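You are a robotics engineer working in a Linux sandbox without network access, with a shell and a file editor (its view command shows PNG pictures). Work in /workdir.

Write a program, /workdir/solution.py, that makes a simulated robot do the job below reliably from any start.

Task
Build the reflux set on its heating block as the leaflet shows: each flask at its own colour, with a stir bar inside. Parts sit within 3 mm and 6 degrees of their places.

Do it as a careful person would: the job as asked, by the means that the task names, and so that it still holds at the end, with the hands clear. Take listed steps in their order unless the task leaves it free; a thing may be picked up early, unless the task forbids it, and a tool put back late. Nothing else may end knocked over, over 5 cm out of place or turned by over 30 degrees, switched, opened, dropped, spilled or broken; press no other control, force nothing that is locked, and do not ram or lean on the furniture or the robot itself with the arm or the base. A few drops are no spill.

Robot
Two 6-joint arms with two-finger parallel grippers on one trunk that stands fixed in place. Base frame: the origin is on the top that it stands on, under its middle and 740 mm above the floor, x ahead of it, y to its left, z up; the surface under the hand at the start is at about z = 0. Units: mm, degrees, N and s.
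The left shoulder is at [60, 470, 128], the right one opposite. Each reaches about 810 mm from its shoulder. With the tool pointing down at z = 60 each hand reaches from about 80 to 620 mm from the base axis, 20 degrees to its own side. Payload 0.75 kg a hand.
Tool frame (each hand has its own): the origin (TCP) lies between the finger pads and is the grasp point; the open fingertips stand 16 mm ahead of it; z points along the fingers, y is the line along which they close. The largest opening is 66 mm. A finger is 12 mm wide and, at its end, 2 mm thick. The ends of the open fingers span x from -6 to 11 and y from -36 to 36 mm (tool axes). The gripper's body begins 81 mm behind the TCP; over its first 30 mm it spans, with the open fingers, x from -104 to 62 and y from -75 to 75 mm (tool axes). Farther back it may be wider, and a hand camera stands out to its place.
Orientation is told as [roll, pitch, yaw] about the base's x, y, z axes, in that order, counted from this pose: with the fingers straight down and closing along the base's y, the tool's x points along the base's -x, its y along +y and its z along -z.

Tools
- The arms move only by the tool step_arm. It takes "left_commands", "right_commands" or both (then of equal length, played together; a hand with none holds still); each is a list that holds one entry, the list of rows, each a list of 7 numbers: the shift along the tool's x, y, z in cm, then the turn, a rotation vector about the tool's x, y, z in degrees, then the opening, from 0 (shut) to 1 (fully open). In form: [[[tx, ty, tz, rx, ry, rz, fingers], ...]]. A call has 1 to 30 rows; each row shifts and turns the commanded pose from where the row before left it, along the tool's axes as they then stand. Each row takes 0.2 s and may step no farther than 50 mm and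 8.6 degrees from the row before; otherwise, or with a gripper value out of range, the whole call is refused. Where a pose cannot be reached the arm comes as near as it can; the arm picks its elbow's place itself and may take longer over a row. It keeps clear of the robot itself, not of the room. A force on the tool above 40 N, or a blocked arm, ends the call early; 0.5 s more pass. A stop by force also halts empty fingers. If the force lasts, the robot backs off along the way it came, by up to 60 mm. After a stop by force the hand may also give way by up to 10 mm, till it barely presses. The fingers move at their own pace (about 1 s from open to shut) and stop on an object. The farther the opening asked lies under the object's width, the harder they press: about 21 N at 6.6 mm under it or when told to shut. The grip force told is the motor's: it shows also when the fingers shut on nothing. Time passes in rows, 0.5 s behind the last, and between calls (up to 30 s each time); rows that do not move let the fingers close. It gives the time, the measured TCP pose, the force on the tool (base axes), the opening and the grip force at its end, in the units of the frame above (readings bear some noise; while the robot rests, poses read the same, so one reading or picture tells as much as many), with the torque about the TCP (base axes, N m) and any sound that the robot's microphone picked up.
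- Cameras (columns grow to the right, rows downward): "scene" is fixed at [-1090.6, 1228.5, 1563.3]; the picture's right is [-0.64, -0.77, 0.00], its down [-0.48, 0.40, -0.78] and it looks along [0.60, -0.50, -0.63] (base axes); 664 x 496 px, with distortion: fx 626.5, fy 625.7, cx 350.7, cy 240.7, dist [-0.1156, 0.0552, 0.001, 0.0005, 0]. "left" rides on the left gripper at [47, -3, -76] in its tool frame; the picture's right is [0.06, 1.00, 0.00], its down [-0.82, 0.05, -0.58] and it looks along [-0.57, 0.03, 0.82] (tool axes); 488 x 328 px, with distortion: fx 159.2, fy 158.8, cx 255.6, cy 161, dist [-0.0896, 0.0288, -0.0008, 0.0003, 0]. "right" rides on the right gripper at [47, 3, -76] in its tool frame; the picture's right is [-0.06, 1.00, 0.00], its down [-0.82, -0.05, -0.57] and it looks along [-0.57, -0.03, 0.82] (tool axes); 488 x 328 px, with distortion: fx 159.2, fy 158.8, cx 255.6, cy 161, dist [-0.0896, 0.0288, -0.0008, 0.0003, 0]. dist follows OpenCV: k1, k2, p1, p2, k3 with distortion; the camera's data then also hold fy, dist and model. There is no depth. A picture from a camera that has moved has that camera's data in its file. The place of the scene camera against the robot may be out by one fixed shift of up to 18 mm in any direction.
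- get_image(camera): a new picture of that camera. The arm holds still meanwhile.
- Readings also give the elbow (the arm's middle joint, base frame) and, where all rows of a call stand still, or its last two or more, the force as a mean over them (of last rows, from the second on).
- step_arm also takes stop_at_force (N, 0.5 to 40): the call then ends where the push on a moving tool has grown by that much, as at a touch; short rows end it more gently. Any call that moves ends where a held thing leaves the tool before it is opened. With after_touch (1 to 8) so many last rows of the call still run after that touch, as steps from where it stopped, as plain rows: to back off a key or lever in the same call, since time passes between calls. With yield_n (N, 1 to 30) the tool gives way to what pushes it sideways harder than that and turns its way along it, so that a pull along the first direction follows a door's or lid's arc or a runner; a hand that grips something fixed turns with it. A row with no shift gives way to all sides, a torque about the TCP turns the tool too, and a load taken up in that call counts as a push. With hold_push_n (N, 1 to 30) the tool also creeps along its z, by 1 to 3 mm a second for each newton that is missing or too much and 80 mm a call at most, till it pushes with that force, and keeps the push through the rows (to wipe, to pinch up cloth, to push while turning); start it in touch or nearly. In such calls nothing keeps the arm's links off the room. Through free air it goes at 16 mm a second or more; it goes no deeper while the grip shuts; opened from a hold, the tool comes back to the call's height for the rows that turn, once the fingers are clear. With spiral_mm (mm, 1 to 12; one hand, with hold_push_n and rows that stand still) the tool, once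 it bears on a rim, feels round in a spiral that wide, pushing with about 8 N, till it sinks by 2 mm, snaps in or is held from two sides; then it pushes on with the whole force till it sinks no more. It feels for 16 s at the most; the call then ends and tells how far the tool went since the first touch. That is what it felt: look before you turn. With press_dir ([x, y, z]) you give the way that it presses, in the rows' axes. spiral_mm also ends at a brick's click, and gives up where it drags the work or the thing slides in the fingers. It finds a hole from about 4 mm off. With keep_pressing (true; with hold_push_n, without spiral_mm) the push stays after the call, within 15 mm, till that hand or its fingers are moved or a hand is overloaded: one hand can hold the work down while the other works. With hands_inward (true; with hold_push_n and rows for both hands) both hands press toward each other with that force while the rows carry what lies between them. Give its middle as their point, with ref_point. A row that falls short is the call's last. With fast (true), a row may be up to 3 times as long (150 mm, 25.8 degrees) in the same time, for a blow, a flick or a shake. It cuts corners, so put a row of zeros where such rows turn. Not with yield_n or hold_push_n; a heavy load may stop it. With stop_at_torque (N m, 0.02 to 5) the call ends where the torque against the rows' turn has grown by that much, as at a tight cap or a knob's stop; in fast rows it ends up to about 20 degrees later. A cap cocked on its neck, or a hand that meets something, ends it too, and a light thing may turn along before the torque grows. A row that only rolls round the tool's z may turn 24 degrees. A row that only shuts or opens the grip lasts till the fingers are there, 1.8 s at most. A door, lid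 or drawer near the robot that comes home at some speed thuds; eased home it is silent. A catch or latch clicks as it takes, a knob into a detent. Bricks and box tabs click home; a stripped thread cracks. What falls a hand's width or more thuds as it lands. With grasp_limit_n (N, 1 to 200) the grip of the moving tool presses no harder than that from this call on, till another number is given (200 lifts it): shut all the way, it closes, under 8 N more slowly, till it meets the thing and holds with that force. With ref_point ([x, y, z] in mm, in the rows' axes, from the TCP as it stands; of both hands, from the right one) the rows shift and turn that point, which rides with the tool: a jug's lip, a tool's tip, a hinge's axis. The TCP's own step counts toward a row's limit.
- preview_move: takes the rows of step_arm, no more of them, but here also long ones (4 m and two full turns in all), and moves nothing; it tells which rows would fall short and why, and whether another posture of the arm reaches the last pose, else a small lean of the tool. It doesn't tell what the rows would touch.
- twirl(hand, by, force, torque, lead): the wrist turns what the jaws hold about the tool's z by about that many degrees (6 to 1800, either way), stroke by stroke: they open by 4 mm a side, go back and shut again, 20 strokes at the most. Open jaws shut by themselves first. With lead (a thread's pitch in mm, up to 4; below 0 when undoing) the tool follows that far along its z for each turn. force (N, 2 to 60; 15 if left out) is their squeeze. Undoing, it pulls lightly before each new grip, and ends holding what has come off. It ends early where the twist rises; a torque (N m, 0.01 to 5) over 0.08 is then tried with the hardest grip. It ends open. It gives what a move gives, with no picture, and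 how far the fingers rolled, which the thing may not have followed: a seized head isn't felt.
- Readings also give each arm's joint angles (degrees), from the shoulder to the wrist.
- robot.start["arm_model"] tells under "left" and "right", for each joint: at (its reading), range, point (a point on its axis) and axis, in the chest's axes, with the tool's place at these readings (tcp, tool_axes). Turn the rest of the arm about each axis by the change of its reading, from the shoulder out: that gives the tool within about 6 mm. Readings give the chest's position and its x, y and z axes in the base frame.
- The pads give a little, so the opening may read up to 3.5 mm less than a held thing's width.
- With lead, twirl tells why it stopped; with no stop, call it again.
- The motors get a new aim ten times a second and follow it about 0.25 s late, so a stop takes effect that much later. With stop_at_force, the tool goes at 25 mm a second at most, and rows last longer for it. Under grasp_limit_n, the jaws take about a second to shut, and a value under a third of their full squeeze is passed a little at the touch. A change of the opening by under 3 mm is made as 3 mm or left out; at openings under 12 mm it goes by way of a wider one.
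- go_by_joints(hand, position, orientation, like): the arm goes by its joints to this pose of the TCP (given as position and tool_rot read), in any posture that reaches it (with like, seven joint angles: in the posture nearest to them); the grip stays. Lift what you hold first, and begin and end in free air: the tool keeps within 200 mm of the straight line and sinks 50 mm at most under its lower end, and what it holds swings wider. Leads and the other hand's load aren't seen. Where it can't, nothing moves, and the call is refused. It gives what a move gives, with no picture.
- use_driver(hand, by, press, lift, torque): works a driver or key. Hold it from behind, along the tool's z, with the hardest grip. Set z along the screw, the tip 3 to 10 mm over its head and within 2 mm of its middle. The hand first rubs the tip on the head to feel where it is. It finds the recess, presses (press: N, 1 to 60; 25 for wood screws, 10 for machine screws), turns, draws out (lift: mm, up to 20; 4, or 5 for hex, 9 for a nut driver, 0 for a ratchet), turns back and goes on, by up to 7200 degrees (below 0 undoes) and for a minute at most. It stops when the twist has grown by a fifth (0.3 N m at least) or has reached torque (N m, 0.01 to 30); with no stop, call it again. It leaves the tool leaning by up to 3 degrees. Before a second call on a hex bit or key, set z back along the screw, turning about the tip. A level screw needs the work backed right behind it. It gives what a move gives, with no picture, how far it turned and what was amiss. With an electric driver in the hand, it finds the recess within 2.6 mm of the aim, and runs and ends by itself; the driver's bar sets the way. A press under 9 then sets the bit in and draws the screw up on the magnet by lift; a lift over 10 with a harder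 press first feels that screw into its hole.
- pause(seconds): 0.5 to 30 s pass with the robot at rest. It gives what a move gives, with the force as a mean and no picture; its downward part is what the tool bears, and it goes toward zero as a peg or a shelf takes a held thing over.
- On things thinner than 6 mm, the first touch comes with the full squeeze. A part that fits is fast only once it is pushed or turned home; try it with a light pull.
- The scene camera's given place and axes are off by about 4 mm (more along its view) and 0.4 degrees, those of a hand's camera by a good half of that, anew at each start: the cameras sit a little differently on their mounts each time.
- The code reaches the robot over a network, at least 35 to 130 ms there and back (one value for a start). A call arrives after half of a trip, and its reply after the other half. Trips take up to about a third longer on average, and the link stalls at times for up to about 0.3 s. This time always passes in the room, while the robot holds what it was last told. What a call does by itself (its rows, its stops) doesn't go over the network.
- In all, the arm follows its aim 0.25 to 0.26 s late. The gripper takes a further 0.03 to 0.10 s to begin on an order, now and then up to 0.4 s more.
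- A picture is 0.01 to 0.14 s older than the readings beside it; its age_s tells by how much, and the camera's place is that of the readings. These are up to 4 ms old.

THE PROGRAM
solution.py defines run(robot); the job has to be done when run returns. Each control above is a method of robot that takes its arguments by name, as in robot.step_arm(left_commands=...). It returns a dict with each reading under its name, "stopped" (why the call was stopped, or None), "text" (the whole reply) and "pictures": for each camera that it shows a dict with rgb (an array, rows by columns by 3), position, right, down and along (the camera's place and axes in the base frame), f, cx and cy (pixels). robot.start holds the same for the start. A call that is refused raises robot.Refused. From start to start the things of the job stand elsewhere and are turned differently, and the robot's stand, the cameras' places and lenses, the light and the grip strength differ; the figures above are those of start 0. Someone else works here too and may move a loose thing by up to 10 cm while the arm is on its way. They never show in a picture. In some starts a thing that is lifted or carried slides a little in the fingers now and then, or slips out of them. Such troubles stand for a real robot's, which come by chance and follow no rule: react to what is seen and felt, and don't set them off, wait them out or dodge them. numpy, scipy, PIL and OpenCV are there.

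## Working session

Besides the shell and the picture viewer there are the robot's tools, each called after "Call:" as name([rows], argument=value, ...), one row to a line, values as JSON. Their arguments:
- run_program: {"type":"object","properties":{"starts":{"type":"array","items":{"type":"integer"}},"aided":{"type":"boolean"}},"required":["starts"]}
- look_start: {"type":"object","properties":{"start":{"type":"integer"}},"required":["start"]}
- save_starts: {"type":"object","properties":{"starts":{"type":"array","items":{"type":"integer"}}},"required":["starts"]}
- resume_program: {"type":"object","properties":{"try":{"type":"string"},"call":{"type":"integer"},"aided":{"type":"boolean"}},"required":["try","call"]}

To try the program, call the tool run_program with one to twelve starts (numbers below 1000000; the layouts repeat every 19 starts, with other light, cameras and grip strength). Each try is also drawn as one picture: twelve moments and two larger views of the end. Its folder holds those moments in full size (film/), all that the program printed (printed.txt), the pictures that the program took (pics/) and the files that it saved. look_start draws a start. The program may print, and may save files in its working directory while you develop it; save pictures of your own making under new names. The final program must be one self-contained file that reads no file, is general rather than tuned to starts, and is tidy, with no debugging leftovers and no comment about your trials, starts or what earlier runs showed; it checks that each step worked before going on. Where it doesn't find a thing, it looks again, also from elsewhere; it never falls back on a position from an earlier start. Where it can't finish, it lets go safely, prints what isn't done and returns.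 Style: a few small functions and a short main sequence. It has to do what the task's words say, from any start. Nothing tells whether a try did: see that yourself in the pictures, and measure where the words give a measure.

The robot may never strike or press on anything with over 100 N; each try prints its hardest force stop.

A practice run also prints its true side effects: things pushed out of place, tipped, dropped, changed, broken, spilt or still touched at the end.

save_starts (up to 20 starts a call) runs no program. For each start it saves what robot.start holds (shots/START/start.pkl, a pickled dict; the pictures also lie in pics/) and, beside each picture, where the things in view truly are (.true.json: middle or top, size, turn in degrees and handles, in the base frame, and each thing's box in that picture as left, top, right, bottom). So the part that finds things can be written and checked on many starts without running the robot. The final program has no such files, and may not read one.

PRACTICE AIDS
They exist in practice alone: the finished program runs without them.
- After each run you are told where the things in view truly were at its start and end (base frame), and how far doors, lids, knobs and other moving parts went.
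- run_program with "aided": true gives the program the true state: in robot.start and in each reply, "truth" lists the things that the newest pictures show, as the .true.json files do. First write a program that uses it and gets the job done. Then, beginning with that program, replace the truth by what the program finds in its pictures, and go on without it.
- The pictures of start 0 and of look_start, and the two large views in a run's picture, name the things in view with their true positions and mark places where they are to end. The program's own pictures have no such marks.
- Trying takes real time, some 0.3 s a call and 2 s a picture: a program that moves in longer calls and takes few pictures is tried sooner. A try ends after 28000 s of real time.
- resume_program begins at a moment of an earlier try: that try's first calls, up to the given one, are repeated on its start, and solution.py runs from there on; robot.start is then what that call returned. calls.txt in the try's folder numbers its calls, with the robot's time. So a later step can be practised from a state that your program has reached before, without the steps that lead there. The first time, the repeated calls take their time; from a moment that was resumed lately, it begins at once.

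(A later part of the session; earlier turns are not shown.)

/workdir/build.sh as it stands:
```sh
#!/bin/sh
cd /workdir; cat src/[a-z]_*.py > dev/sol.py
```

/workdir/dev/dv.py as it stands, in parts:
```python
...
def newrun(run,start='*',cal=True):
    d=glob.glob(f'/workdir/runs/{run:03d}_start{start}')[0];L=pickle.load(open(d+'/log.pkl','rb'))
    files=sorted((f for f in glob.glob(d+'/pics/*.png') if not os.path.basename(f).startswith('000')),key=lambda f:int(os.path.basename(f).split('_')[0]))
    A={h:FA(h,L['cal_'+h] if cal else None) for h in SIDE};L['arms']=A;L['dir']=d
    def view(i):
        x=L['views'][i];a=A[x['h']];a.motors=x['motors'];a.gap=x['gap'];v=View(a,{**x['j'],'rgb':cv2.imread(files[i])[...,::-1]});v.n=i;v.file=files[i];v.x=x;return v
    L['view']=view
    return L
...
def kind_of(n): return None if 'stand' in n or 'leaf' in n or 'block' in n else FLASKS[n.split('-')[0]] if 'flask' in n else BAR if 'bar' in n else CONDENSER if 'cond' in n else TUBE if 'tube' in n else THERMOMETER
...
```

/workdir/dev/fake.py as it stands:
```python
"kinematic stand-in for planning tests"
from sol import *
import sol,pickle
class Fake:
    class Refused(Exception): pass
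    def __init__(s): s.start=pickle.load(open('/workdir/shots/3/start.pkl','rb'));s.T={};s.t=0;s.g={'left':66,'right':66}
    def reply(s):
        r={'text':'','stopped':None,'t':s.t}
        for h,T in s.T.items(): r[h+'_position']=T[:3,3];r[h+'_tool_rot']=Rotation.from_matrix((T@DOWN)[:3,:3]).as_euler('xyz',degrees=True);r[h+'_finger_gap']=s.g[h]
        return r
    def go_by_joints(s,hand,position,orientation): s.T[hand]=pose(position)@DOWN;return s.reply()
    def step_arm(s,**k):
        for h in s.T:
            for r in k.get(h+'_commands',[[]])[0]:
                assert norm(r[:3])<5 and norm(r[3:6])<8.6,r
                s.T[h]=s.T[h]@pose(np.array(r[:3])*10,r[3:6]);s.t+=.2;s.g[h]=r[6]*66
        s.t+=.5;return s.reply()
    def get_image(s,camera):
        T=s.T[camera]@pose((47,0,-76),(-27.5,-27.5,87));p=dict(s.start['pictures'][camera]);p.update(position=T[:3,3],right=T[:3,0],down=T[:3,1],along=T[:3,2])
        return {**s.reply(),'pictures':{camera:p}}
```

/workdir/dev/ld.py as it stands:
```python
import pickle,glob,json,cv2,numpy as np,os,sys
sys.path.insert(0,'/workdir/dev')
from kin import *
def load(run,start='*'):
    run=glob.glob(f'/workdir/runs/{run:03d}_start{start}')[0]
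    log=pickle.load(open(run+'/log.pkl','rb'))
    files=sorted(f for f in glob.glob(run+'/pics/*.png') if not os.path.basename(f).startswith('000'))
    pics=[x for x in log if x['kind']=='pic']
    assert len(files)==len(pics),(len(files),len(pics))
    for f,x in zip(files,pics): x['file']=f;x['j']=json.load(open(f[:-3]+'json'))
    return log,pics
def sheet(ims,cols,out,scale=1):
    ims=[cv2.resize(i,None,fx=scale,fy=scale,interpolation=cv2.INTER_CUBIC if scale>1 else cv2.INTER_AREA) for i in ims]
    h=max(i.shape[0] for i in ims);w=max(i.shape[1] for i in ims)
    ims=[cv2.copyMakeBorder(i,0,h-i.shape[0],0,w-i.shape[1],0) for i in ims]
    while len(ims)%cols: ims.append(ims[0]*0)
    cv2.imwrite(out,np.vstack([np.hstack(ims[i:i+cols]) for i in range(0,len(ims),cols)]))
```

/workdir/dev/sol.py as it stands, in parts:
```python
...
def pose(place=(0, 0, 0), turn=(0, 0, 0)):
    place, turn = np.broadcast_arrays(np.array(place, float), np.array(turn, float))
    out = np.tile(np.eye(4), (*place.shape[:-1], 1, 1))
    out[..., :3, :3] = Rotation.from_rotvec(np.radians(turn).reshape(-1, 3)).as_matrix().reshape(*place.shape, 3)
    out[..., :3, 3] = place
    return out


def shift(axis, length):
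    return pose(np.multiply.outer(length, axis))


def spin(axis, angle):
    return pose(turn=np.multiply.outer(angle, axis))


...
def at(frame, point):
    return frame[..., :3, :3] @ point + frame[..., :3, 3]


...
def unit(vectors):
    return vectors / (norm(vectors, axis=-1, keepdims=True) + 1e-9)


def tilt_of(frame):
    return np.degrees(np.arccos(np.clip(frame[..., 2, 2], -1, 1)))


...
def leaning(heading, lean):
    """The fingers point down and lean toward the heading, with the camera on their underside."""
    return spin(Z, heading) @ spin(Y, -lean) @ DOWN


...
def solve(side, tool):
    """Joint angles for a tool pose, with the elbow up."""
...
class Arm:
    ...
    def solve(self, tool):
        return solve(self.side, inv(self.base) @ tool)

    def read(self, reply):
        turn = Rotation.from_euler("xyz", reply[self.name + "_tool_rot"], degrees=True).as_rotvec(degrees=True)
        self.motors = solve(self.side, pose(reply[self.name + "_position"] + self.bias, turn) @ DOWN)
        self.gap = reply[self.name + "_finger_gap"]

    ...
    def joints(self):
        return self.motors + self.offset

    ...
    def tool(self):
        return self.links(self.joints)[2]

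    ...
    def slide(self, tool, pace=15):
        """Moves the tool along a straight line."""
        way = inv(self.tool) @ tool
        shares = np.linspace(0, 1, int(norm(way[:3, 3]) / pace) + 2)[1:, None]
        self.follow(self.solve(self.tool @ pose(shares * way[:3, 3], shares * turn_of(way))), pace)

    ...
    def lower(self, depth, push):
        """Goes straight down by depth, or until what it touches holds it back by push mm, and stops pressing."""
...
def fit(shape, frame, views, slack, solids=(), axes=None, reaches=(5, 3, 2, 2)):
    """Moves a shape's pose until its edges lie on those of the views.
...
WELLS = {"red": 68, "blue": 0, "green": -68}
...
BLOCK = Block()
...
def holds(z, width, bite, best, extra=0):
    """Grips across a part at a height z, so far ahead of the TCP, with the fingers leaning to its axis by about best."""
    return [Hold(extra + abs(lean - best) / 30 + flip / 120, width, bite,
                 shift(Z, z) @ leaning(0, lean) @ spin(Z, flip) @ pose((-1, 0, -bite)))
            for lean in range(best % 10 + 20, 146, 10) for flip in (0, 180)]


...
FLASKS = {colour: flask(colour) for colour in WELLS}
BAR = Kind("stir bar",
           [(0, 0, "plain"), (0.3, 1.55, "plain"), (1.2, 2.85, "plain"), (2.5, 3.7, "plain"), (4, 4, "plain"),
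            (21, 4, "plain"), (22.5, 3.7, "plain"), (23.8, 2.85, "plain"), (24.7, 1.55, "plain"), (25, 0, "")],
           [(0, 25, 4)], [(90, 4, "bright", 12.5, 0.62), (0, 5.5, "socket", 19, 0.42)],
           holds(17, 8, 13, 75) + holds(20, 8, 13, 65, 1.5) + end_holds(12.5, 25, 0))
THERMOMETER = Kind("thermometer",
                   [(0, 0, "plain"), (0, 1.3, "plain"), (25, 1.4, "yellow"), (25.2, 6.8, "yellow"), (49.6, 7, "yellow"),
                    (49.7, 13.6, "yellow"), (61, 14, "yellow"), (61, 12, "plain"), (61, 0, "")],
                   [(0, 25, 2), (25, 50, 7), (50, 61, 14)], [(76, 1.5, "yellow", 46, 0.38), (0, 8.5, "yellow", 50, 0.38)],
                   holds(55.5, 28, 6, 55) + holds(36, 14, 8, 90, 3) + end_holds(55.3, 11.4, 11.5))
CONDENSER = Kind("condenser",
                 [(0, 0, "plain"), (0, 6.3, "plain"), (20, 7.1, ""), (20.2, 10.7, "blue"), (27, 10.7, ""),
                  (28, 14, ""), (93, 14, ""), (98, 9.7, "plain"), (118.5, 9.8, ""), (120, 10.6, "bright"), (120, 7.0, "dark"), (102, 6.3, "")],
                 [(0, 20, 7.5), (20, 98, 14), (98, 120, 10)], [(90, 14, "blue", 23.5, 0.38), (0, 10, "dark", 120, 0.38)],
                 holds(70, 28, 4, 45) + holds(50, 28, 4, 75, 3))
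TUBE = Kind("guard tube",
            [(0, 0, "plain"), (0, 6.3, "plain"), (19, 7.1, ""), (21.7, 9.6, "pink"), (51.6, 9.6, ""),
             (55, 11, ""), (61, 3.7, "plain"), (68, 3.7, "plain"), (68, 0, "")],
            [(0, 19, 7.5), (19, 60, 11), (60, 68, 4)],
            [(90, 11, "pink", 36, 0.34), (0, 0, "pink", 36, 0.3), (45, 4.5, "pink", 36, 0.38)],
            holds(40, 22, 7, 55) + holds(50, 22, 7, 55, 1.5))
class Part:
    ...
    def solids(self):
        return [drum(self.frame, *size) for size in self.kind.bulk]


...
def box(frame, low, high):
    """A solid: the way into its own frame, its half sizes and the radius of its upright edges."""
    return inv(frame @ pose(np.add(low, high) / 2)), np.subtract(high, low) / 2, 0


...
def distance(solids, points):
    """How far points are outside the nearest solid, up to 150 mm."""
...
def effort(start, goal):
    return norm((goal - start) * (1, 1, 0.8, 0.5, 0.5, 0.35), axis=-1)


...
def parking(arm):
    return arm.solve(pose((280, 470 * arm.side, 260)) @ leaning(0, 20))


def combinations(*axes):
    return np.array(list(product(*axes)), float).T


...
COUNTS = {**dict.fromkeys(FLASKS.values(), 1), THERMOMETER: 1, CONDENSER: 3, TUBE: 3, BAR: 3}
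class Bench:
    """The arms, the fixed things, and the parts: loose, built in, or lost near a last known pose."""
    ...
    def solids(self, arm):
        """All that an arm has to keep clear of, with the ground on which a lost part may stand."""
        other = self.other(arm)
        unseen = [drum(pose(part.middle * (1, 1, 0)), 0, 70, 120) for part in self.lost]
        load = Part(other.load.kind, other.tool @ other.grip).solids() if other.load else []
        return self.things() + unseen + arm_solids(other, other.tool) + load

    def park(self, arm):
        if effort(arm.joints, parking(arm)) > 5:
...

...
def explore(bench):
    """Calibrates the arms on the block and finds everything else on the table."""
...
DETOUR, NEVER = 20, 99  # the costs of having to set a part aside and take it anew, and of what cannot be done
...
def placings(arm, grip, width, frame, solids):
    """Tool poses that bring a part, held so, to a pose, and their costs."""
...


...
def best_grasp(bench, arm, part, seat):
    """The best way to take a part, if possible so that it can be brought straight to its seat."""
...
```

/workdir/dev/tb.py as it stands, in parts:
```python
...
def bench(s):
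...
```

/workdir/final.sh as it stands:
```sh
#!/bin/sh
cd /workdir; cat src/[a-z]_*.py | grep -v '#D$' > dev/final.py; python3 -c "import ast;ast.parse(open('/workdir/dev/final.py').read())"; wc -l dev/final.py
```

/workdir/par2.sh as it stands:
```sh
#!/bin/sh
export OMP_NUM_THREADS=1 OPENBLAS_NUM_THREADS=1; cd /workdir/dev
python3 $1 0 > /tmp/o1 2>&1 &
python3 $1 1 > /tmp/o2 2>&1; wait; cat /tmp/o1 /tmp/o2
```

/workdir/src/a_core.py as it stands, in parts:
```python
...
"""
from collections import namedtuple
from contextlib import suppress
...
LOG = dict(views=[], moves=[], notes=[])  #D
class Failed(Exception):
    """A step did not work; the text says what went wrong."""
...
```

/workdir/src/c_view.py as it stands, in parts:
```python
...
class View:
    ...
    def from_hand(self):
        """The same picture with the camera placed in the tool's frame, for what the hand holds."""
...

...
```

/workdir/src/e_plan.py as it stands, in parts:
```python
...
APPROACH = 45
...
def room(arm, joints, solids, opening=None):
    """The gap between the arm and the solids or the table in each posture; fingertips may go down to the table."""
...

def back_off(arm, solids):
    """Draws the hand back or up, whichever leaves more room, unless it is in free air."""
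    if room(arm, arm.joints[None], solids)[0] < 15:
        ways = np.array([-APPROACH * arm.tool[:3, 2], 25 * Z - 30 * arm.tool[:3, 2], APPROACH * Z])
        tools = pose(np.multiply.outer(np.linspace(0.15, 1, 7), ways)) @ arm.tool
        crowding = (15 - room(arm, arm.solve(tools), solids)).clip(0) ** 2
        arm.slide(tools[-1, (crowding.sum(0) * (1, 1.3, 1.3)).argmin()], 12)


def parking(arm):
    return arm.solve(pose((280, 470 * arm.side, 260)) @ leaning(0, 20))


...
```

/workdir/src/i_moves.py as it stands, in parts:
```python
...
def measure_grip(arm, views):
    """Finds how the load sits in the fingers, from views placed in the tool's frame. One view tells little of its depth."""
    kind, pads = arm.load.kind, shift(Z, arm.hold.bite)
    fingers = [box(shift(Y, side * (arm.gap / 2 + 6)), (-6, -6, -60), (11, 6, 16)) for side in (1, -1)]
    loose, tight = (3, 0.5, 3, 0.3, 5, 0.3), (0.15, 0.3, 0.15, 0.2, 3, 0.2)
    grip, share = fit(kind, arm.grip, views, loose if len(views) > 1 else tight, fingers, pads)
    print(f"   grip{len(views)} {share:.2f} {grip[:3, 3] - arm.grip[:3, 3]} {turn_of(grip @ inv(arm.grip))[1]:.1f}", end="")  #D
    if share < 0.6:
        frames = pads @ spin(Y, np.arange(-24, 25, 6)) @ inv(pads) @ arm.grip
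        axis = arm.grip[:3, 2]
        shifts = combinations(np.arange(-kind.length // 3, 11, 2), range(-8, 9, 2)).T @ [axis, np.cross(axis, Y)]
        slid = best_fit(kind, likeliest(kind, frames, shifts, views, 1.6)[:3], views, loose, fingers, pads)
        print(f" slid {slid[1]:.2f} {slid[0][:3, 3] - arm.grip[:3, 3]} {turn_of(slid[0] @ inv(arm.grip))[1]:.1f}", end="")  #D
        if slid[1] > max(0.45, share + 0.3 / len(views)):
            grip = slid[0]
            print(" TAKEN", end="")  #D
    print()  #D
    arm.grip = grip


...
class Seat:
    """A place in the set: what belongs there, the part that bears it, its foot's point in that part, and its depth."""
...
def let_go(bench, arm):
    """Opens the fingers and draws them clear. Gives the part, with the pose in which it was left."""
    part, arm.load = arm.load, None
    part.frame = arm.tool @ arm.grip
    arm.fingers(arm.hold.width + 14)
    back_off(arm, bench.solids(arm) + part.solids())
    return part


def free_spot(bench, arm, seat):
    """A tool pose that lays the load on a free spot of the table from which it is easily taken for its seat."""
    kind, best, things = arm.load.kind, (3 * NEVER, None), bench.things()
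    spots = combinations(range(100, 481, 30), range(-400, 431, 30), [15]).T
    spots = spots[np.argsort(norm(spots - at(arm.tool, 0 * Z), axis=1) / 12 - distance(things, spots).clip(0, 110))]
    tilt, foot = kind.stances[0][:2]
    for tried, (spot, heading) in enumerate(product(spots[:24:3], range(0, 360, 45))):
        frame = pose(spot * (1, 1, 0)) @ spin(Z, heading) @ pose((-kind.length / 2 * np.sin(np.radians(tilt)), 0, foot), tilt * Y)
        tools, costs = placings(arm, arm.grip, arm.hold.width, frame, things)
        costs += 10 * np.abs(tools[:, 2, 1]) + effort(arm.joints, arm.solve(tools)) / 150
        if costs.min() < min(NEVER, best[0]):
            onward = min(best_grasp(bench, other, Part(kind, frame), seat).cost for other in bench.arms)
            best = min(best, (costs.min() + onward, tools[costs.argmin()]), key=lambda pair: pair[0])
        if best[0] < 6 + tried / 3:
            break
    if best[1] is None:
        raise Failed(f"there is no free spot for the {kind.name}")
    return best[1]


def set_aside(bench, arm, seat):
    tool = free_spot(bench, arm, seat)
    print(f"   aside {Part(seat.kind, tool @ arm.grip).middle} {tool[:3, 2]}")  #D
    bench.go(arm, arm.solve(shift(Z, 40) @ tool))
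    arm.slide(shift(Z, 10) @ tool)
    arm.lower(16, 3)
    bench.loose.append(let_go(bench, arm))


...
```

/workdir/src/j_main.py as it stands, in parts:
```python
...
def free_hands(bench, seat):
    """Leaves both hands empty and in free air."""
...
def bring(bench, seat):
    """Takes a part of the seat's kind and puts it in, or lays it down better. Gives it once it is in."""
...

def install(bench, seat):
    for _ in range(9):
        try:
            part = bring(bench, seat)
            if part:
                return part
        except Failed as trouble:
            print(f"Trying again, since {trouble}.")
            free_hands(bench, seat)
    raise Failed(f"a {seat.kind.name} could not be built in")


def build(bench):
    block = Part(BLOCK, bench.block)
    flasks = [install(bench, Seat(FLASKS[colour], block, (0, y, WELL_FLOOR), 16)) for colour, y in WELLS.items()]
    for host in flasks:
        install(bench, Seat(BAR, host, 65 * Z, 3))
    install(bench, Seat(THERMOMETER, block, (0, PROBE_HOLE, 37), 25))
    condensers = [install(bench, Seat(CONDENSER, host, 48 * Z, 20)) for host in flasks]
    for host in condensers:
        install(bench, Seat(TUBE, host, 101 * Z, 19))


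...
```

View /workdir/v/m.png

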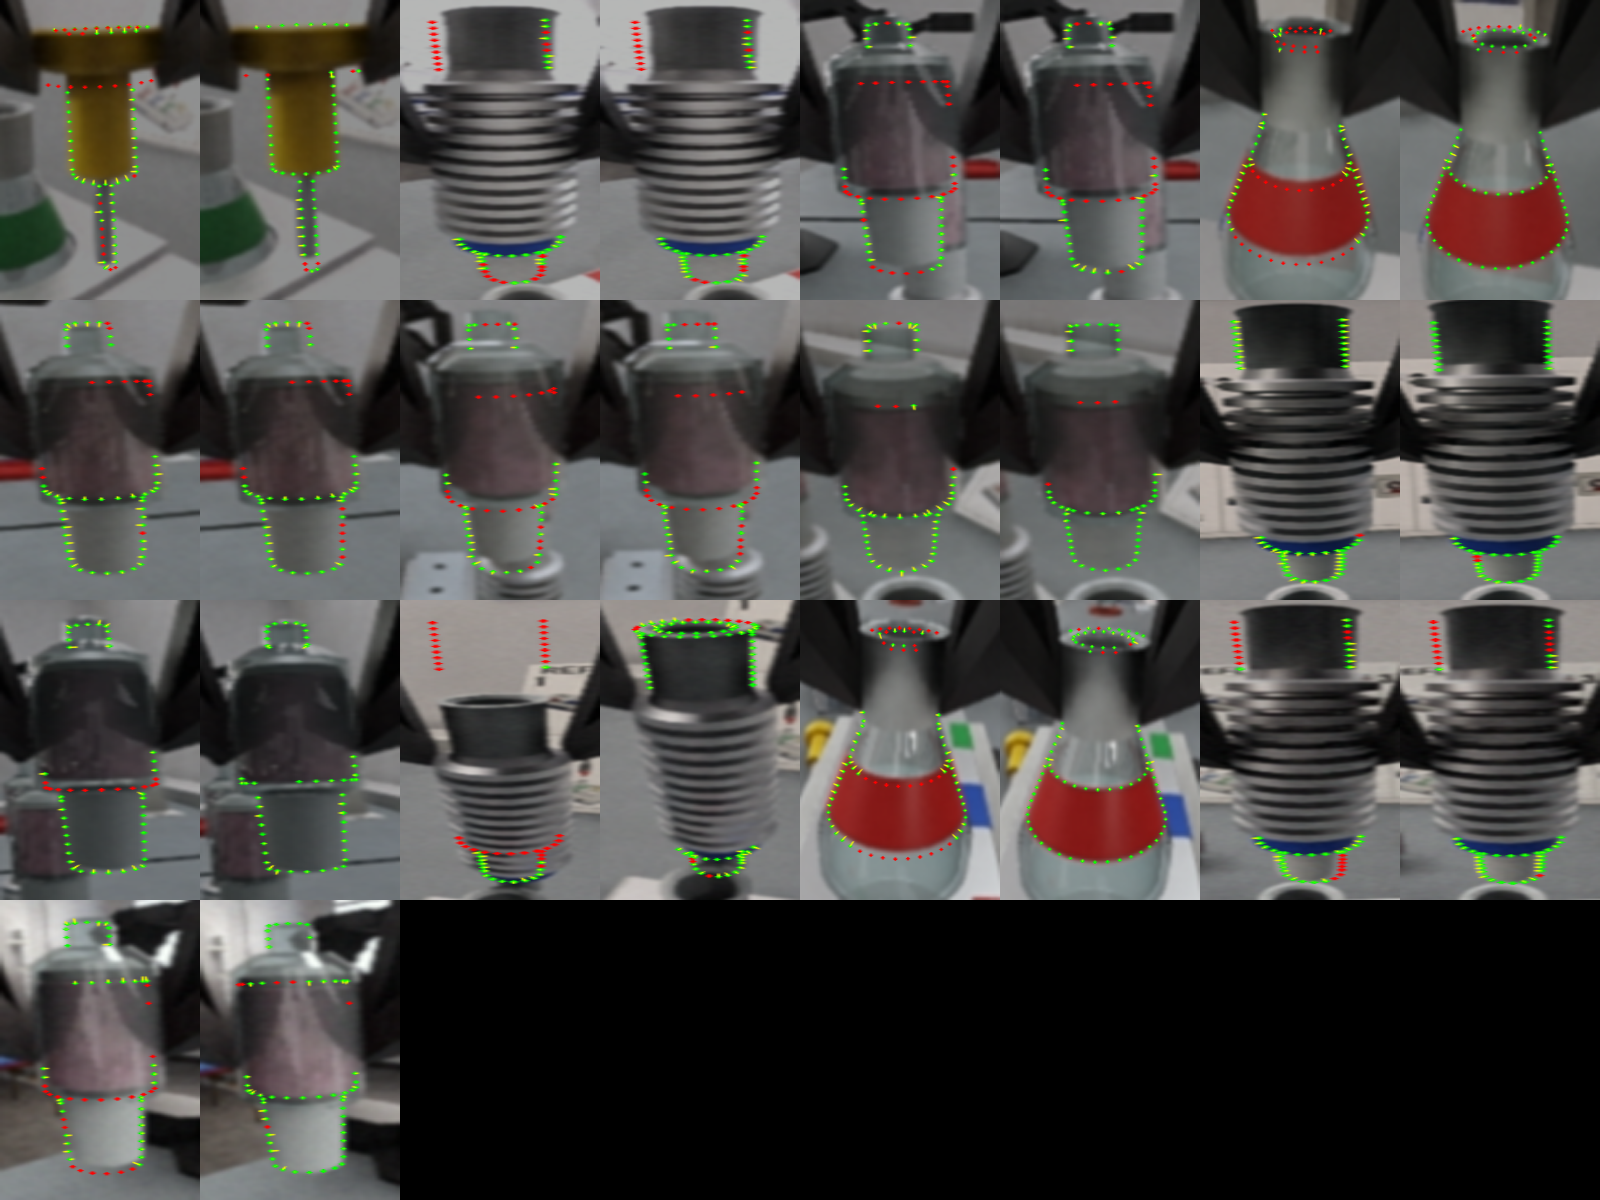

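```bash
cd /workdir/dev && cat > t_grip2.py <<'EOF'
from dv import *
KN={k.name:k for k in COUNTS}
def offset(L):
    B=L['block']
    for t in L['views'][-1]['truth']+[t for x in L['views'] for t in x['truth'] or []]:
        if 'thermo' in t['name'] and t['centre'][2]==69: return at(B,(0,-120,68))-t['centre']
PR=[None,(.15,.3,.15,.2,3,.2),(.3,.3,.3,.2,1,.2),(.6,.3,.6,.2,1,.2),(.6,.3,.6,.2,.3,.2),(2,.3,2,.2,.3,.2),(1,.3,1,.2,2,.2),'a',(3,.5,3,.3,5,.3)]
R={}
for d in sorted(glob.glob('/workdir/runs/017_start*')):
    s=d.split('start')[1];L=newrun(17,s);prev=None;off=offset(L)
    if off is None: continue
    for i,x in enumerate(L['views']):
        if not x['load'] or x['load']=='stir bar': prev=None;continue
        if prev is None and (s,i)!=('226',251):
            v=L['view'](i);a=v.arm;k=KN[x['load']];pads=shift(Z,k.holds[0].bite);row=[]
            fingers = [box(shift(Y, side * (a.gap / 2 + 6)), (-6, -6, -60), (11, 6, 16)) for side in (1, -1)]
            for p in PR:
                g=x['grip']
                if p=='a':
                    ax=g[:3,2];P=pads@spin(Y,np.degrees(np.arctan2(ax[0],ax[2])));g=fit(k,g,[v.from_hand()],(.2,.3,1.5,.2,1,.2),fingers,P)[0]
                elif p: g=fit(k,g,[v.from_hand()],p,fingers,pads)[0]
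                c=at(a.tool@g,k.middle)-off;ts=[t for t in x['truth'] if kind_of(t['name']) is k];t=min(ts,key=lambda t:norm(t['centre']-c));e=t['centre']-c
                f=unit(np.cross(a.tool[:3,1],Z))
                row.append((e@f,e[2],tilt_of(a.tool@g)-min(t['tilt'],180-t['tilt'])))
            R.setdefault(k.name[-5:],[]).append(row)
        prev=i
for k,r in R.items():
    r=np.array(r);print(k,len(r))
    for j,p in enumerate(PR): print('  ',p,'mean',r[:,j].mean(0),'rms',np.sqrt((r[:,j]**2).mean(0)))
EOF
python3 t_grip2.py
```

```text
flask 33
   None mean [-0.25  0.67 -0.18] rms [1.2  0.98 0.52]
   (0.15, 0.3, 0.15, 0.2, 3, 0.2) mean [-0.65  0.61  1.03] rms [1.31 0.93 1.73]
   (0.3, 0.3, 0.3, 0.2, 1, 0.2) mean [-0.41  0.43  0.11] rms [1.11 0.7  0.59]
   (0.6, 0.3, 0.6, 0.2, 1, 0.2) mean [-0.2   0.16 -0.08] rms [0.99 0.46 0.51]
   (0.6, 0.3, 0.6, 0.2, 0.3, 0.2) mean [-0.19  0.16 -0.18] rms [1.   0.45 0.51]
   (2, 0.3, 2, 0.2, 0.3, 0.2) mean [ 0.07 -0.1  -0.19] rms [0.91 0.41 0.52]
   (1, 0.3, 1, 0.2, 2, 0.2) mean [-0.01 -0.06 -0.05] rms [0.93 0.41 0.55]
   a mean [-0.19  0.14 -0.  ] rms [1.04 0.56 0.52]
   (3, 0.5, 3, 0.3, 5, 0.3) mean [ 0.27 -0.37  0.54] rms [0.94 0.54 0.85]
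meter 11
   None mean [-0.98 -0.24 -0.58] rms [1.13 0.49 0.89]
   (0.15, 0.3, 0.15, 0.2, 3, 0.2) mean [-0.66 -0.17 -0.08] rms [0.86 0.43 1.07]
   (0.3, 0.3, 0.3, 0.2, 1, 0.2) mean [-0.84 -0.2  -0.41] rms [0.98 0.47 0.83]
   (0.6, 0.3, 0.6, 0.2, 1, 0.2) mean [-0.83 -0.26 -0.35] rms [0.95 0.57 0.76]
   (0.6, 0.3, 0.6, 0.2, 0.3, 0.2) mean [-0.87 -0.28 -0.56] rms [0.98 0.57 0.87]
   (2, 0.3, 2, 0.2, 0.3, 0.2) mean [-0.8  -0.27 -0.56] rms [1.05 0.53 0.86]
   (1, 0.3, 1, 0.2, 2, 0.2) mean [-0.81 -0.19  0.08] rms [0.93 0.55 0.81]
   a mean [-0.83 -0.26 -0.37] rms [0.97 0.64 0.84]
   (3, 0.5, 3, 0.3, 5, 0.3) mean [-0.8  -0.18  0.42] rms [1.16 0.52 1.21]
enser 29
   None mean [-0.46  0.3  -0.48] rms [0.97 0.88 0.69]
   (0.15, 0.3, 0.15, 0.2, 3, 0.2) mean [-0.48  0.3   0.04] rms [0.95 0.88 0.76]
   (0.3, 0.3, 0.3, 0.2, 1, 0.2) mean [-0.5   0.31 -0.2 ] rms [0.95 0.84 0.65]
   (0.6, 0.3, 0.6, 0.2, 1, 0.2) mean [-0.53  0.38 -0.38] rms [0.98 0.81 0.66]
   (0.6, 0.3, 0.6, 0.2, 0.3, 0.2) mean [-0.54  0.34 -0.48] rms [0.98 0.8  0.66]
   (2, 0.3, 2, 0.2, 0.3, 0.2) mean [-0.96  0.79 -0.49] rms [1.37 1.13 0.67]
   (1, 0.3, 1, 0.2, 2, 0.2) mean [-0.6   0.52 -0.35] rms [1.06 0.87 0.74]
   a mean [-0.51  0.46 -0.47] rms [0.98 0.91 0.72]
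   (3, 0.5, 3, 0.3, 5, 0.3) mean [-0.97  1.12 -0.16] rms [1.75 1.48 0.65]
 tube 27
   None mean [-1.2  -0.11 -0.6 ] rms [1.69 1.2  0.86]
   (0.15, 0.3, 0.15, 0.2, 3, 0.2) mean [-1.26 -0.13  0.1 ] rms [1.73 1.2  1.04]
   (0.3, 0.3, 0.3, 0.2, 1, 0.2) mean [-1.26 -0.18 -0.57] rms [1.71 1.17 0.84]
   (0.6, 0.3, 0.6, 0.2, 1, 0.2) mean [-1.33 -0.33 -0.56] rms [1.71 1.02 0.82]
   (0.6, 0.3, 0.6, 0.2, 0.3, 0.2) mean [-1.33 -0.33 -0.61] rms [1.71 1.02 0.86]
   (2, 0.3, 2, 0.2, 0.3, 0.2) mean [-1.43 -0.42 -0.59] rms [1.81 1.13 0.86]
   (1, 0.3, 1, 0.2, 2, 0.2) mean [-1.42 -0.39 -0.13] rms [1.76 1.02 0.62]
   a mean [-1.22 -0.45 -0.53] rms [1.68 1.03 0.78]
   (3, 0.5, 3, 0.3, 5, 0.3) mean [-1.81 -0.56  1.43] rms [2.17 1.19 1.77]
```

```bash
cd /workdir && python3 - <<'EOF'
import re
p='src/i_moves.py';s=open(p).read()
s=s.replace('''    loose, tight = (3, 0.5, 3, 0.3, 5, 0.3), (0.15, 0.3, 0.15, 0.2, 3, 0.2)
''','''    loose, tight = (3, 0.5, 3, 0.3, 5, 0.3), (1, 0.3, 1, 0.2, 2, 0.2)
''')
s=s.replace('''        if slid[1] > max(0.45, share + 0.3 / len(views)):
''','''        if slid[1] > max(0.45, share + 0.15) and (len(views) > 1 or norm((slid[0] - grip) @ inv(grip) @ pads[:, 3]) > 7):
''')
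open(p,'w').write(s)
EOF
./build.sh; cd dev; cat > t_spot.py <<'EOF'
from tb import *
import sys
for s in (17,3,8,12)[int(sys.argv[1])::2]:
    b=bench(s);blk=Part(BLOCK,b.block)
    for kind,y,z in ((CONDENSER,0,94),(FLASKS['red'],68,46),(TUBE,0,195),(THERMOMETER,-120,37),(BAR,0,111)):
        seat=Seat(kind,blk,(0,y,z),20);part=[p for p in b.loose if p.kind is kind][0];b.loose.remove(part)
        for arm in b.arms:
            arm.motors=arm.solve(pose(at(seat.frame,60*Z))@leaning(-60*arm.side,45));o=[]
            for h in [kind.holds[0],kind.holds[3],kind.holds[10]]:
                arm.load,arm.hold,arm.grip=part,h,inv(h.tool);t=time.time()
                try: T=free_spot(b,arm,seat);F=T@arm.grip;o.append('L%d f%d: %s %.0f %.0fs'%(180-tilt_of(h.tool),h.tool[1,1]<0,F[:2,3].round(),min(best_grasp(b,a,Part(kind,F),seat).cost for a in b.arms),time.time()-t))
                except Failed: o.append('L%d f%d: NONE'%(180-tilt_of(h.tool),h.tool[1,1]<0))
            arm.load=None;arm.motors=parking(arm);print(s,kind.name,arm.name,' | '.join(o),flush=True)
        b.loose.append(part)
EOF
cd ..; time ./par2.sh t_spot.py
```

```text
17 condenser left L45 f0: [418. 308.] 1 0s | L24 f0: NONE | L55 f1: [400. 350.] 2 0s
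17 condenser right L45 f0: [ 340. -310.] 1 0s | L24 f0: NONE | L55 f1: [ 340. -310.] 1 0s
17 red flask left L40 f0: [310. 290.] 0 0s | L20 f0: [310. 290.] 0 0s | L50 f1: [310. 290.] 0 0s
17 red flask right L40 f0: [ 430. -340.] 1 0s | L20 f0: [ 430. -340.] 1 0s | L50 f1: [ 430. -340.] 1 0s
17 guard tube left L55 f0: [426. 350.] 1 0s | L35 f0: NONE | L105 f0: [426. 350.] 1 0s
17 guard tube right L55 f0: [ 426. -340.] 1 0s | L35 f0: NONE | L105 f0: [ 426. -340.] 1 0s
17 thermometer left L55 f0: [430. 350.] 1 0s | L35 f0: [439. 329.] 1 0s | L45 f1: [430. 350.] 1 0s
17 thermometer right L55 f0: [ 400. -310.] 1 0s | L35 f0: [ 400. -310.] 1 0s | L45 f1: [ 400. -310.] 1 0s
17 stir bar left L75 f0: [448. 350.] 1 0s | L55 f0: [448. 350.] 1 0s | L65 f0: [448. 350.] 1 0s
17 stir bar right L75 f0: [ 388. -310.] 1 0s | L55 f0: [ 388. -310.] 1 0s | L65 f0: [ 388. -310.] 1 0s
8 condenser left L45 f0: [340. 410.] 1 0s | L24 f0: NONE | L55 f1: [340. 410.] 1 0s
8 condenser right L45 f0: [ 418. -442.] 1 0s | L24 f0: NONE | L55 f1: [ 400. -400.] 1 0s
8 red flask left L40 f0: [430. 320.] 1 0s | L20 f0: [430. 320.] 1 0s | L50 f1: [430. 320.] 1 0s
8 red flask right L40 f0: [ 460. -340.] 1 0s | L20 f0: [ 460. -340.] 1 0s | L50 f1: [ 460. -340.] 1 0s
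8 guard tube left L55 f0: [366. 410.] 1 0s | L35 f0: NONE | L105 f0: [366. 410.] 1 0s
8 guard tube right L55 f0: [ 426. -400.] 1 0s | L35 f0: NONE | L105 f0: [ 426. -400.] 1 0s
8 thermometer left L55 f0: [370. 410.] 1 0s | L35 f0: [370. 410.] 1 0s | L45 f1: [370. 410.] 1 0s
8 thermometer right L55 f0: [ 400. -340.] 1 0s | L35 f0: [ 400. -340.] 1 0s | L45 f1: [ 400. -340.] 1 0s
8 stir bar left L75 f0: [388. 410.] 1 0s | L55 f0: [388. 410.] 1 0s | L65 f0: [388. 410.] 1 0s
8 stir bar right L75 f0: [ 448. -400.] 1 0s | L55 f0: [ 448. -400.] 1 0s | L65 f0: [ 448. -400.] 1 0s
3 condenser left L45 f0: [172.  68.] 1 1s | L24 f0: NONE | L55 f1: [ 70. 110.] 2 1s
3 condenser right L45 f0: [130. 170.] 2 0s | L24 f0: NONE | L55 f1: [ 70. 110.] 2 0s
3 red flask left L40 f0: [100. 170.] 0 0s | L20 f0: [100. 170.] 0 0s | L50 f1: [100. 170.] 0 0s
3 red flask right L40 f0: [100. 170.] 0 0s | L20 f0: [100. 170.] 0 0s | L50 f1: [100. 170.] 0 0s
3 guard tube left L55 f0: [106.  86.] 1 0s | L35 f0: NONE | L105 f0: [ 96. 110.] 1 0s
3 guard tube right L55 f0: [130. 144.] 2 0s | L35 f0: NONE | L105 f0: [ 96. 110.] 2 0s
3 thermometer left L55 f0: [100. 110.] 1 0s | L35 f0: [151.  89.] 1 0s | L45 f1: [100. 110.] 1 0s
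3 thermometer right L55 f0: [100. 110.] 1 0s | L35 f0: [130. 140.] 1 0s | L45 f1: [100. 110.] 1 0s
3 stir bar left L75 f0: [118. 140.] 1 0s | L55 f0: [121. 131.] 1 0s | L65 f0: [121. 131.] 1 0s
3 stir bar right L75 f0: [118. 140.] 1 0s | L55 f0: [130. 152.] 1 0s | L65 f0: [130. 152.] 1 0s
12 condenser left L45 f0: [160.  50.] 2 0s | L24 f0: NONE | L55 f1: [118.  68.] 2 0s
12 condenser right L45 f0: [160. 170.] 1 0s | L24 f0: NONE | L55 f1: [202. 152.] 2 1s
12 red flask left L40 f0: [160. 110.] 0 0s | L20 f0: [160. 110.] 0 0s | L50 f1: [160. 110.] 0 0s
12 red flask right L40 f0: [160. 110.] 1 0s | L20 f0: [160. 110.] 1 0s | L50 f1: [160. 110.] 1 0s
12 guard tube left L55 f0: [160.  76.] 1 0s | L35 f0: NONE | L105 f0: [126. 110.] 1 1s
12 guard tube right L55 f0: [160. 144.] 1 0s | L35 f0: NONE | L105 f0: [126. 110.] 2 1s
12 thermometer left L55 f0: [130. 110.] 1 1s | L35 f0: [160.  80.] 1 0s | L45 f1: [139.  89.] 1 1s
12 thermometer right L55 f0: [ 280. -370.] 1 0s | L35 f0: [ 280. -370.] 1 0s | L45 f1: [ 280. -370.] 1 0s
12 stir bar left L75 f0: [118. 140.] 1 0s | L55 f0: [121. 131.] 1 0s | L65 f0: [121. 131.] 1 0s
12 stir bar right L75 f0: [118. 140.] 1 0s | L55 f0: [130. 152.] 1 0s | L65 f0: [130. 152.] 1 0s
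real	0m19.066s
user	0m35.476s
sys	0m0.196s
```

```bash
cd /workdir && python3 - <<'EOF'
p='src/i_moves.py';s=open(p).read()
old=s[s.index('def free_spot'):s.index('def set_aside')]
new='''def free_spot(bench, arm, seat):
    """A tool pose that lays the load, as flat as the hand allows, on a free spot from which it is easily taken for its seat."""
    kind, best, things = arm.load.kind, (3 * NEVER, None), bench.things()
    spots = combinations(range(100, 481, 30), range(-400, 431, 30), [15]).T
    spots = spots[np.argsort(norm(spots - at(arm.tool, 0 * Z), axis=1) / 12 - distance(things, spots).clip(0, 110))]
    tilt, foot = kind.stances[0][:2]
    resting = pose((-kind.length / 2 * np.sin(np.radians(tilt)), 0, foot), tilt * Y)
    for tried, (slant, spot, heading) in enumerate(product((0, 10, 20, 35), spots[:24:3], range(0, 360, 45))):
        frame = pose(spot * (1, 1, 0)) @ spin(Z, heading) @ resting
        tools, costs = placings(arm, arm.grip, arm.hold.width, shift(Z, -slant / 5) @ frame @ spin(Y, -slant), things)
        costs += 10 * np.abs(tools[:, 2, 1]) + effort(arm.joints, arm.solve(tools)) / 150
        if costs.min() < min(NEVER, best[0]):
            onward = min(best_grasp(bench, other, Part(kind, frame), seat).cost for other in bench.arms)
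            best = min(best, (costs.min() + onward, tools[costs.argmin()]), key=lambda pair: pair[0])
        if best[0] < 6 + tried / 3:
            break
    if best[1] is None:
        raise Failed(f"there is no free spot for the {kind.name}")
    return best[1]


'''
s=s.replace(old,new)
open(p,'w').write(s)
p='src/j_main.py';s=open(p).read()
old=s[s.index('def install'):s.index('def build')]
new='''def install(bench, seat):
    for _ in range(9):
        try:
            free_hands(bench, seat)
            part = bring(bench, seat)
            if part:
                return part
        except Failed as trouble:
            print(f"Trying again, since {trouble}.")
    free_hands(bench, seat)
    raise Failed(f"a {seat.kind.name} could not be built in")


'''
s=s.replace(old,new)
old=s[s.index('def run'):]
new='''def wind_up(bench):
    """Sets down what a hand still holds, takes the hands away and says what is not done."""
    for arm in bench.arms:
        with suppress(Failed, arm.robot.Refused):
            if arm.load:
                arm.lower(300, 5)
                let_go(bench, arm)
            bench.park(arm)
    left = Counter(COUNTS) - Counter(part.kind for part in bench.built)
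    print("Not built in: " + ", ".join(f"{count} x {kind.name}" for kind, count in left.items()) if left else "The reflux set is built.")


def run(robot):
    bench = Bench(robot)
    LOG["bench"] = bench  #D
    try:
        explore(bench)
        build(bench)
    except (Failed, robot.Refused) as trouble:
        print(f"Stopped, since {trouble}.")
    wind_up(bench)
'''
s=s.replace(old,new)
open(p,'w').write(s)
p='src/a_core.py';s=open(p).read()
s=s.replace('from collections import namedtuple','from collections import Counter, namedtuple')
open(p,'w').write(s)
EOF
./build.sh; sed -i 's/for s in (17,3,8,12)/for s in (17,3)/' dev/t_spot.py; ./par2.sh t_spot.py | grep -E "cond|tube"
cat > dev/t_back.py <<'EOF'
from tb import *
b=bench(16);blk=Part(BLOCK,b.block)
for c,y in WELLS.items():
    b.loose=[p for p in b.loose if p.kind is not FLASKS[c]];b.built.append(Part(FLASKS[c],b.block@pose((0,y,46))))
arm=b.arms[0]
for kind,z in((BAR,111),(CONDENSER,94),(THERMOMETER,37)):
  for h in kind.holds[:40:3]+kind.holds[-2:]:
    F=b.block@pose((0,68 if z>40 else -120,z));tools,c=placings(arm,inv(h.tool),h.width,F,b.things())
    if c.min()>50: continue
    T=tools[c.argmin()];arm.motors=arm.aim=arm.solve(T);arm.robot.T['left']=T;arm.hold,arm.grip,arm.load=h,inv(h.tool),Part(kind,F);arm.sag*=0;arm.gap=h.width
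    let_go(b,arm);print(kind.name,'lean %.0f'%(180-tilt_of(h.tool)),'z',T[:3,2],'moved',(arm.tool-T)[:3,3].round())
EOF
cd dev; python3 t_back.py
```

```text
17 condenser left L45 f0: [418. 308.] 1 0s | L24 f0: [418. 308.] 1 1s | L55 f1: [400. 350.] 2 0s
17 condenser right L45 f0: [ 340. -310.] 1 0s | L24 f0: [ 340. -310.] 1 0s | L55 f1: [ 340. -310.] 1 0s
17 guard tube left L55 f0: [426. 350.] 1 0s | L35 f0: [436. 326.] 1 0s | L105 f0: [426. 350.] 1 0s
17 guard tube right L55 f0: [ 426. -340.] 1 0s | L35 f0: [ 484. -364.] 1 0s | L105 f0: [ 426. -340.] 1 0s
3 condenser left L45 f0: [172.  68.] 1 1s | L24 f0: [88. 68.] 1 1s | L55 f1: [ 70. 110.] 2 0s
3 condenser right L45 f0: [130. 170.] 2 0s | L24 f0: [130. 170.] 1 1s | L55 f1: [ 70. 110.] 2 1s
3 guard tube left L55 f0: [106.  86.] 1 0s | L35 f0: [130.  76.] 1 1s | L105 f0: [ 96. 110.] 1 1s
3 guard tube right L55 f0: [130. 144.] 2 1s | L35 f0: [130. 144.] 1 1s | L105 f0: [ 96. 110.] 2 1s
stir bar lean 75 z [ 0.83  0.49 -0.26] moved [-39. -24.   9.]
stir bar lean 55 z [-0.41 -0.71 -0.57] moved [20. 33. 31.]
stir bar lean 105 z [-0.33 -0.91  0.26] moved [12. 28. 21.]
stir bar lean 75 z [ 0.83  0.49 -0.26] moved [-39. -24.   9.]
stir bar lean 55 z [ 0.77  0.28 -0.57] moved [-36. -15.  31.]
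stir bar lean 55 z [-0.41 -0.71 -0.57] moved [20. 33. 31.]
stir bar lean 85 z [-0.49 -0.86 -0.09] moved [25. 40.  2.]
stir bar lean 35 z [-0.28 -0.5  -0.82] moved [15. 23. 42.]
stir bar lean 105 z [-0.33 -0.91  0.26] moved [ 17.  42. -14.]
stir bar lean 75 z [ 0.83  0.49 -0.26] moved [-39. -24.   9.]
stir bar lean 45 z [-0.61 -0.36 -0.71] moved [30. 17. 30.]
condenser lean 45 z [ 0.71  0.   -0.71] moved [-33.  -2.  37.]
condenser lean 25 z [ 0.42  0.   -0.91] moved [-20.  -2.  47.]
condenser lean 85 z [ 1.    0.   -0.09] moved [-46.   2.   5.]
condenser lean 35 z [ 0.57  0.   -0.82] moved [-27.  -2.  43.]
condenser lean 25 z [ 0.42  0.   -0.91] moved [-20.  -2.  47.]
condenser lean 75 z [ 0.97  0.   -0.26] moved [-45.  -2.  16.]
condenser lean 105 z [-0.16 -0.95  0.26] moved [  6.  44. -15.]
condenser lean 85 z [ 1.    0.   -0.09] moved [-46.   2.   6.]
thermometer lean 55 z [ 0.77  0.28 -0.57] moved [-37. -15.  22.]
thermometer lean 35 z [ 0.   -0.57 -0.82] moved [ 0. 29. 39.]
thermometer lean 30 z [ 0.5   0.   -0.87] moved [-25.  -3.  46.]
thermometer lean 20 z [ 0.34  0.   -0.94] moved [-17.  -3.  50.]
```

```bash
cd /workdir && python3 - <<'EOF'
p='src/e_plan.py';s=open(p).read()
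old=s[s.index('def back_off'):s.index('def parking')]
new='''def back_off(arm, solids):
    """Draws the hand back or up, whichever leaves more room, unless it is in free air."""
    if room(arm, arm.joints[None], solids)[0] < 15:
        back = np.maximum(-arm.tool[:3, 2], (-1, -1, 0.1))
        tools = pose(np.multiply.outer(np.linspace(0.15, 1, 7), APPROACH * unit(np.array([back, back + Z, Z])))) @ arm.tool
        crowding = (15 - room(arm, arm.solve(tools), solids)).clip(0) ** 2
        arm.slide(tools[-1, (crowding.sum(0) * (1, 1.3, 1.3)).argmin()], 12)


'''
s=s.replace(old,new);open(p,'w').write(s)
p='src/i_moves.py';s=open(p).read()
s=s.replace("back_off(arm, bench.solids(arm) + part.solids())","back_off(arm, bench.solids(arm) + ([] if part.kind is BAR else part.solids()))")
open(p,'w').write(s)
EOF
./build.sh; cd dev; python3 t_back.py | head -12; cd ..; ./final.sh; cat solution.py
```

```text
stir bar lean 75 z [ 0.83  0.49 -0.26] moved [ 0. -1. 50.]
stir bar lean 55 z [-0.41 -0.71 -0.57] moved [ 1. -0. 50.]
stir bar lean 105 z [-0.33 -0.91  0.26] moved [12. 29. 38.]
stir bar lean 75 z [ 0.83  0.49 -0.26] moved [ 2.  0. 50.]
stir bar lean 55 z [ 0.77  0.28 -0.57] moved [-21.  -9.  45.]
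stir bar lean 55 z [-0.41 -0.71 -0.57] moved [-0. -1. 50.]
stir bar lean 85 z [-0.49 -0.86 -0.09] moved [-0. -2. 50.]
stir bar lean 35 z [-0.28 -0.5  -0.82] moved [-0. -1. 51.]
stir bar lean 105 z [-0.33 -0.91  0.26] moved [12. 29. 38.]
stir bar lean 75 z [ 0.83  0.49 -0.26] moved [-25. -15.  40.]
stir bar lean 45 z [-0.61 -0.36 -0.71] moved [30. 17. 30.]
condenser lean 45 z [ 0.71  0.   -0.71] moved [-33.  -2.  37.]
1421 dev/final.py
import sys
sys.path.insert(0,'/workdir/dev')
from x4 import run
```

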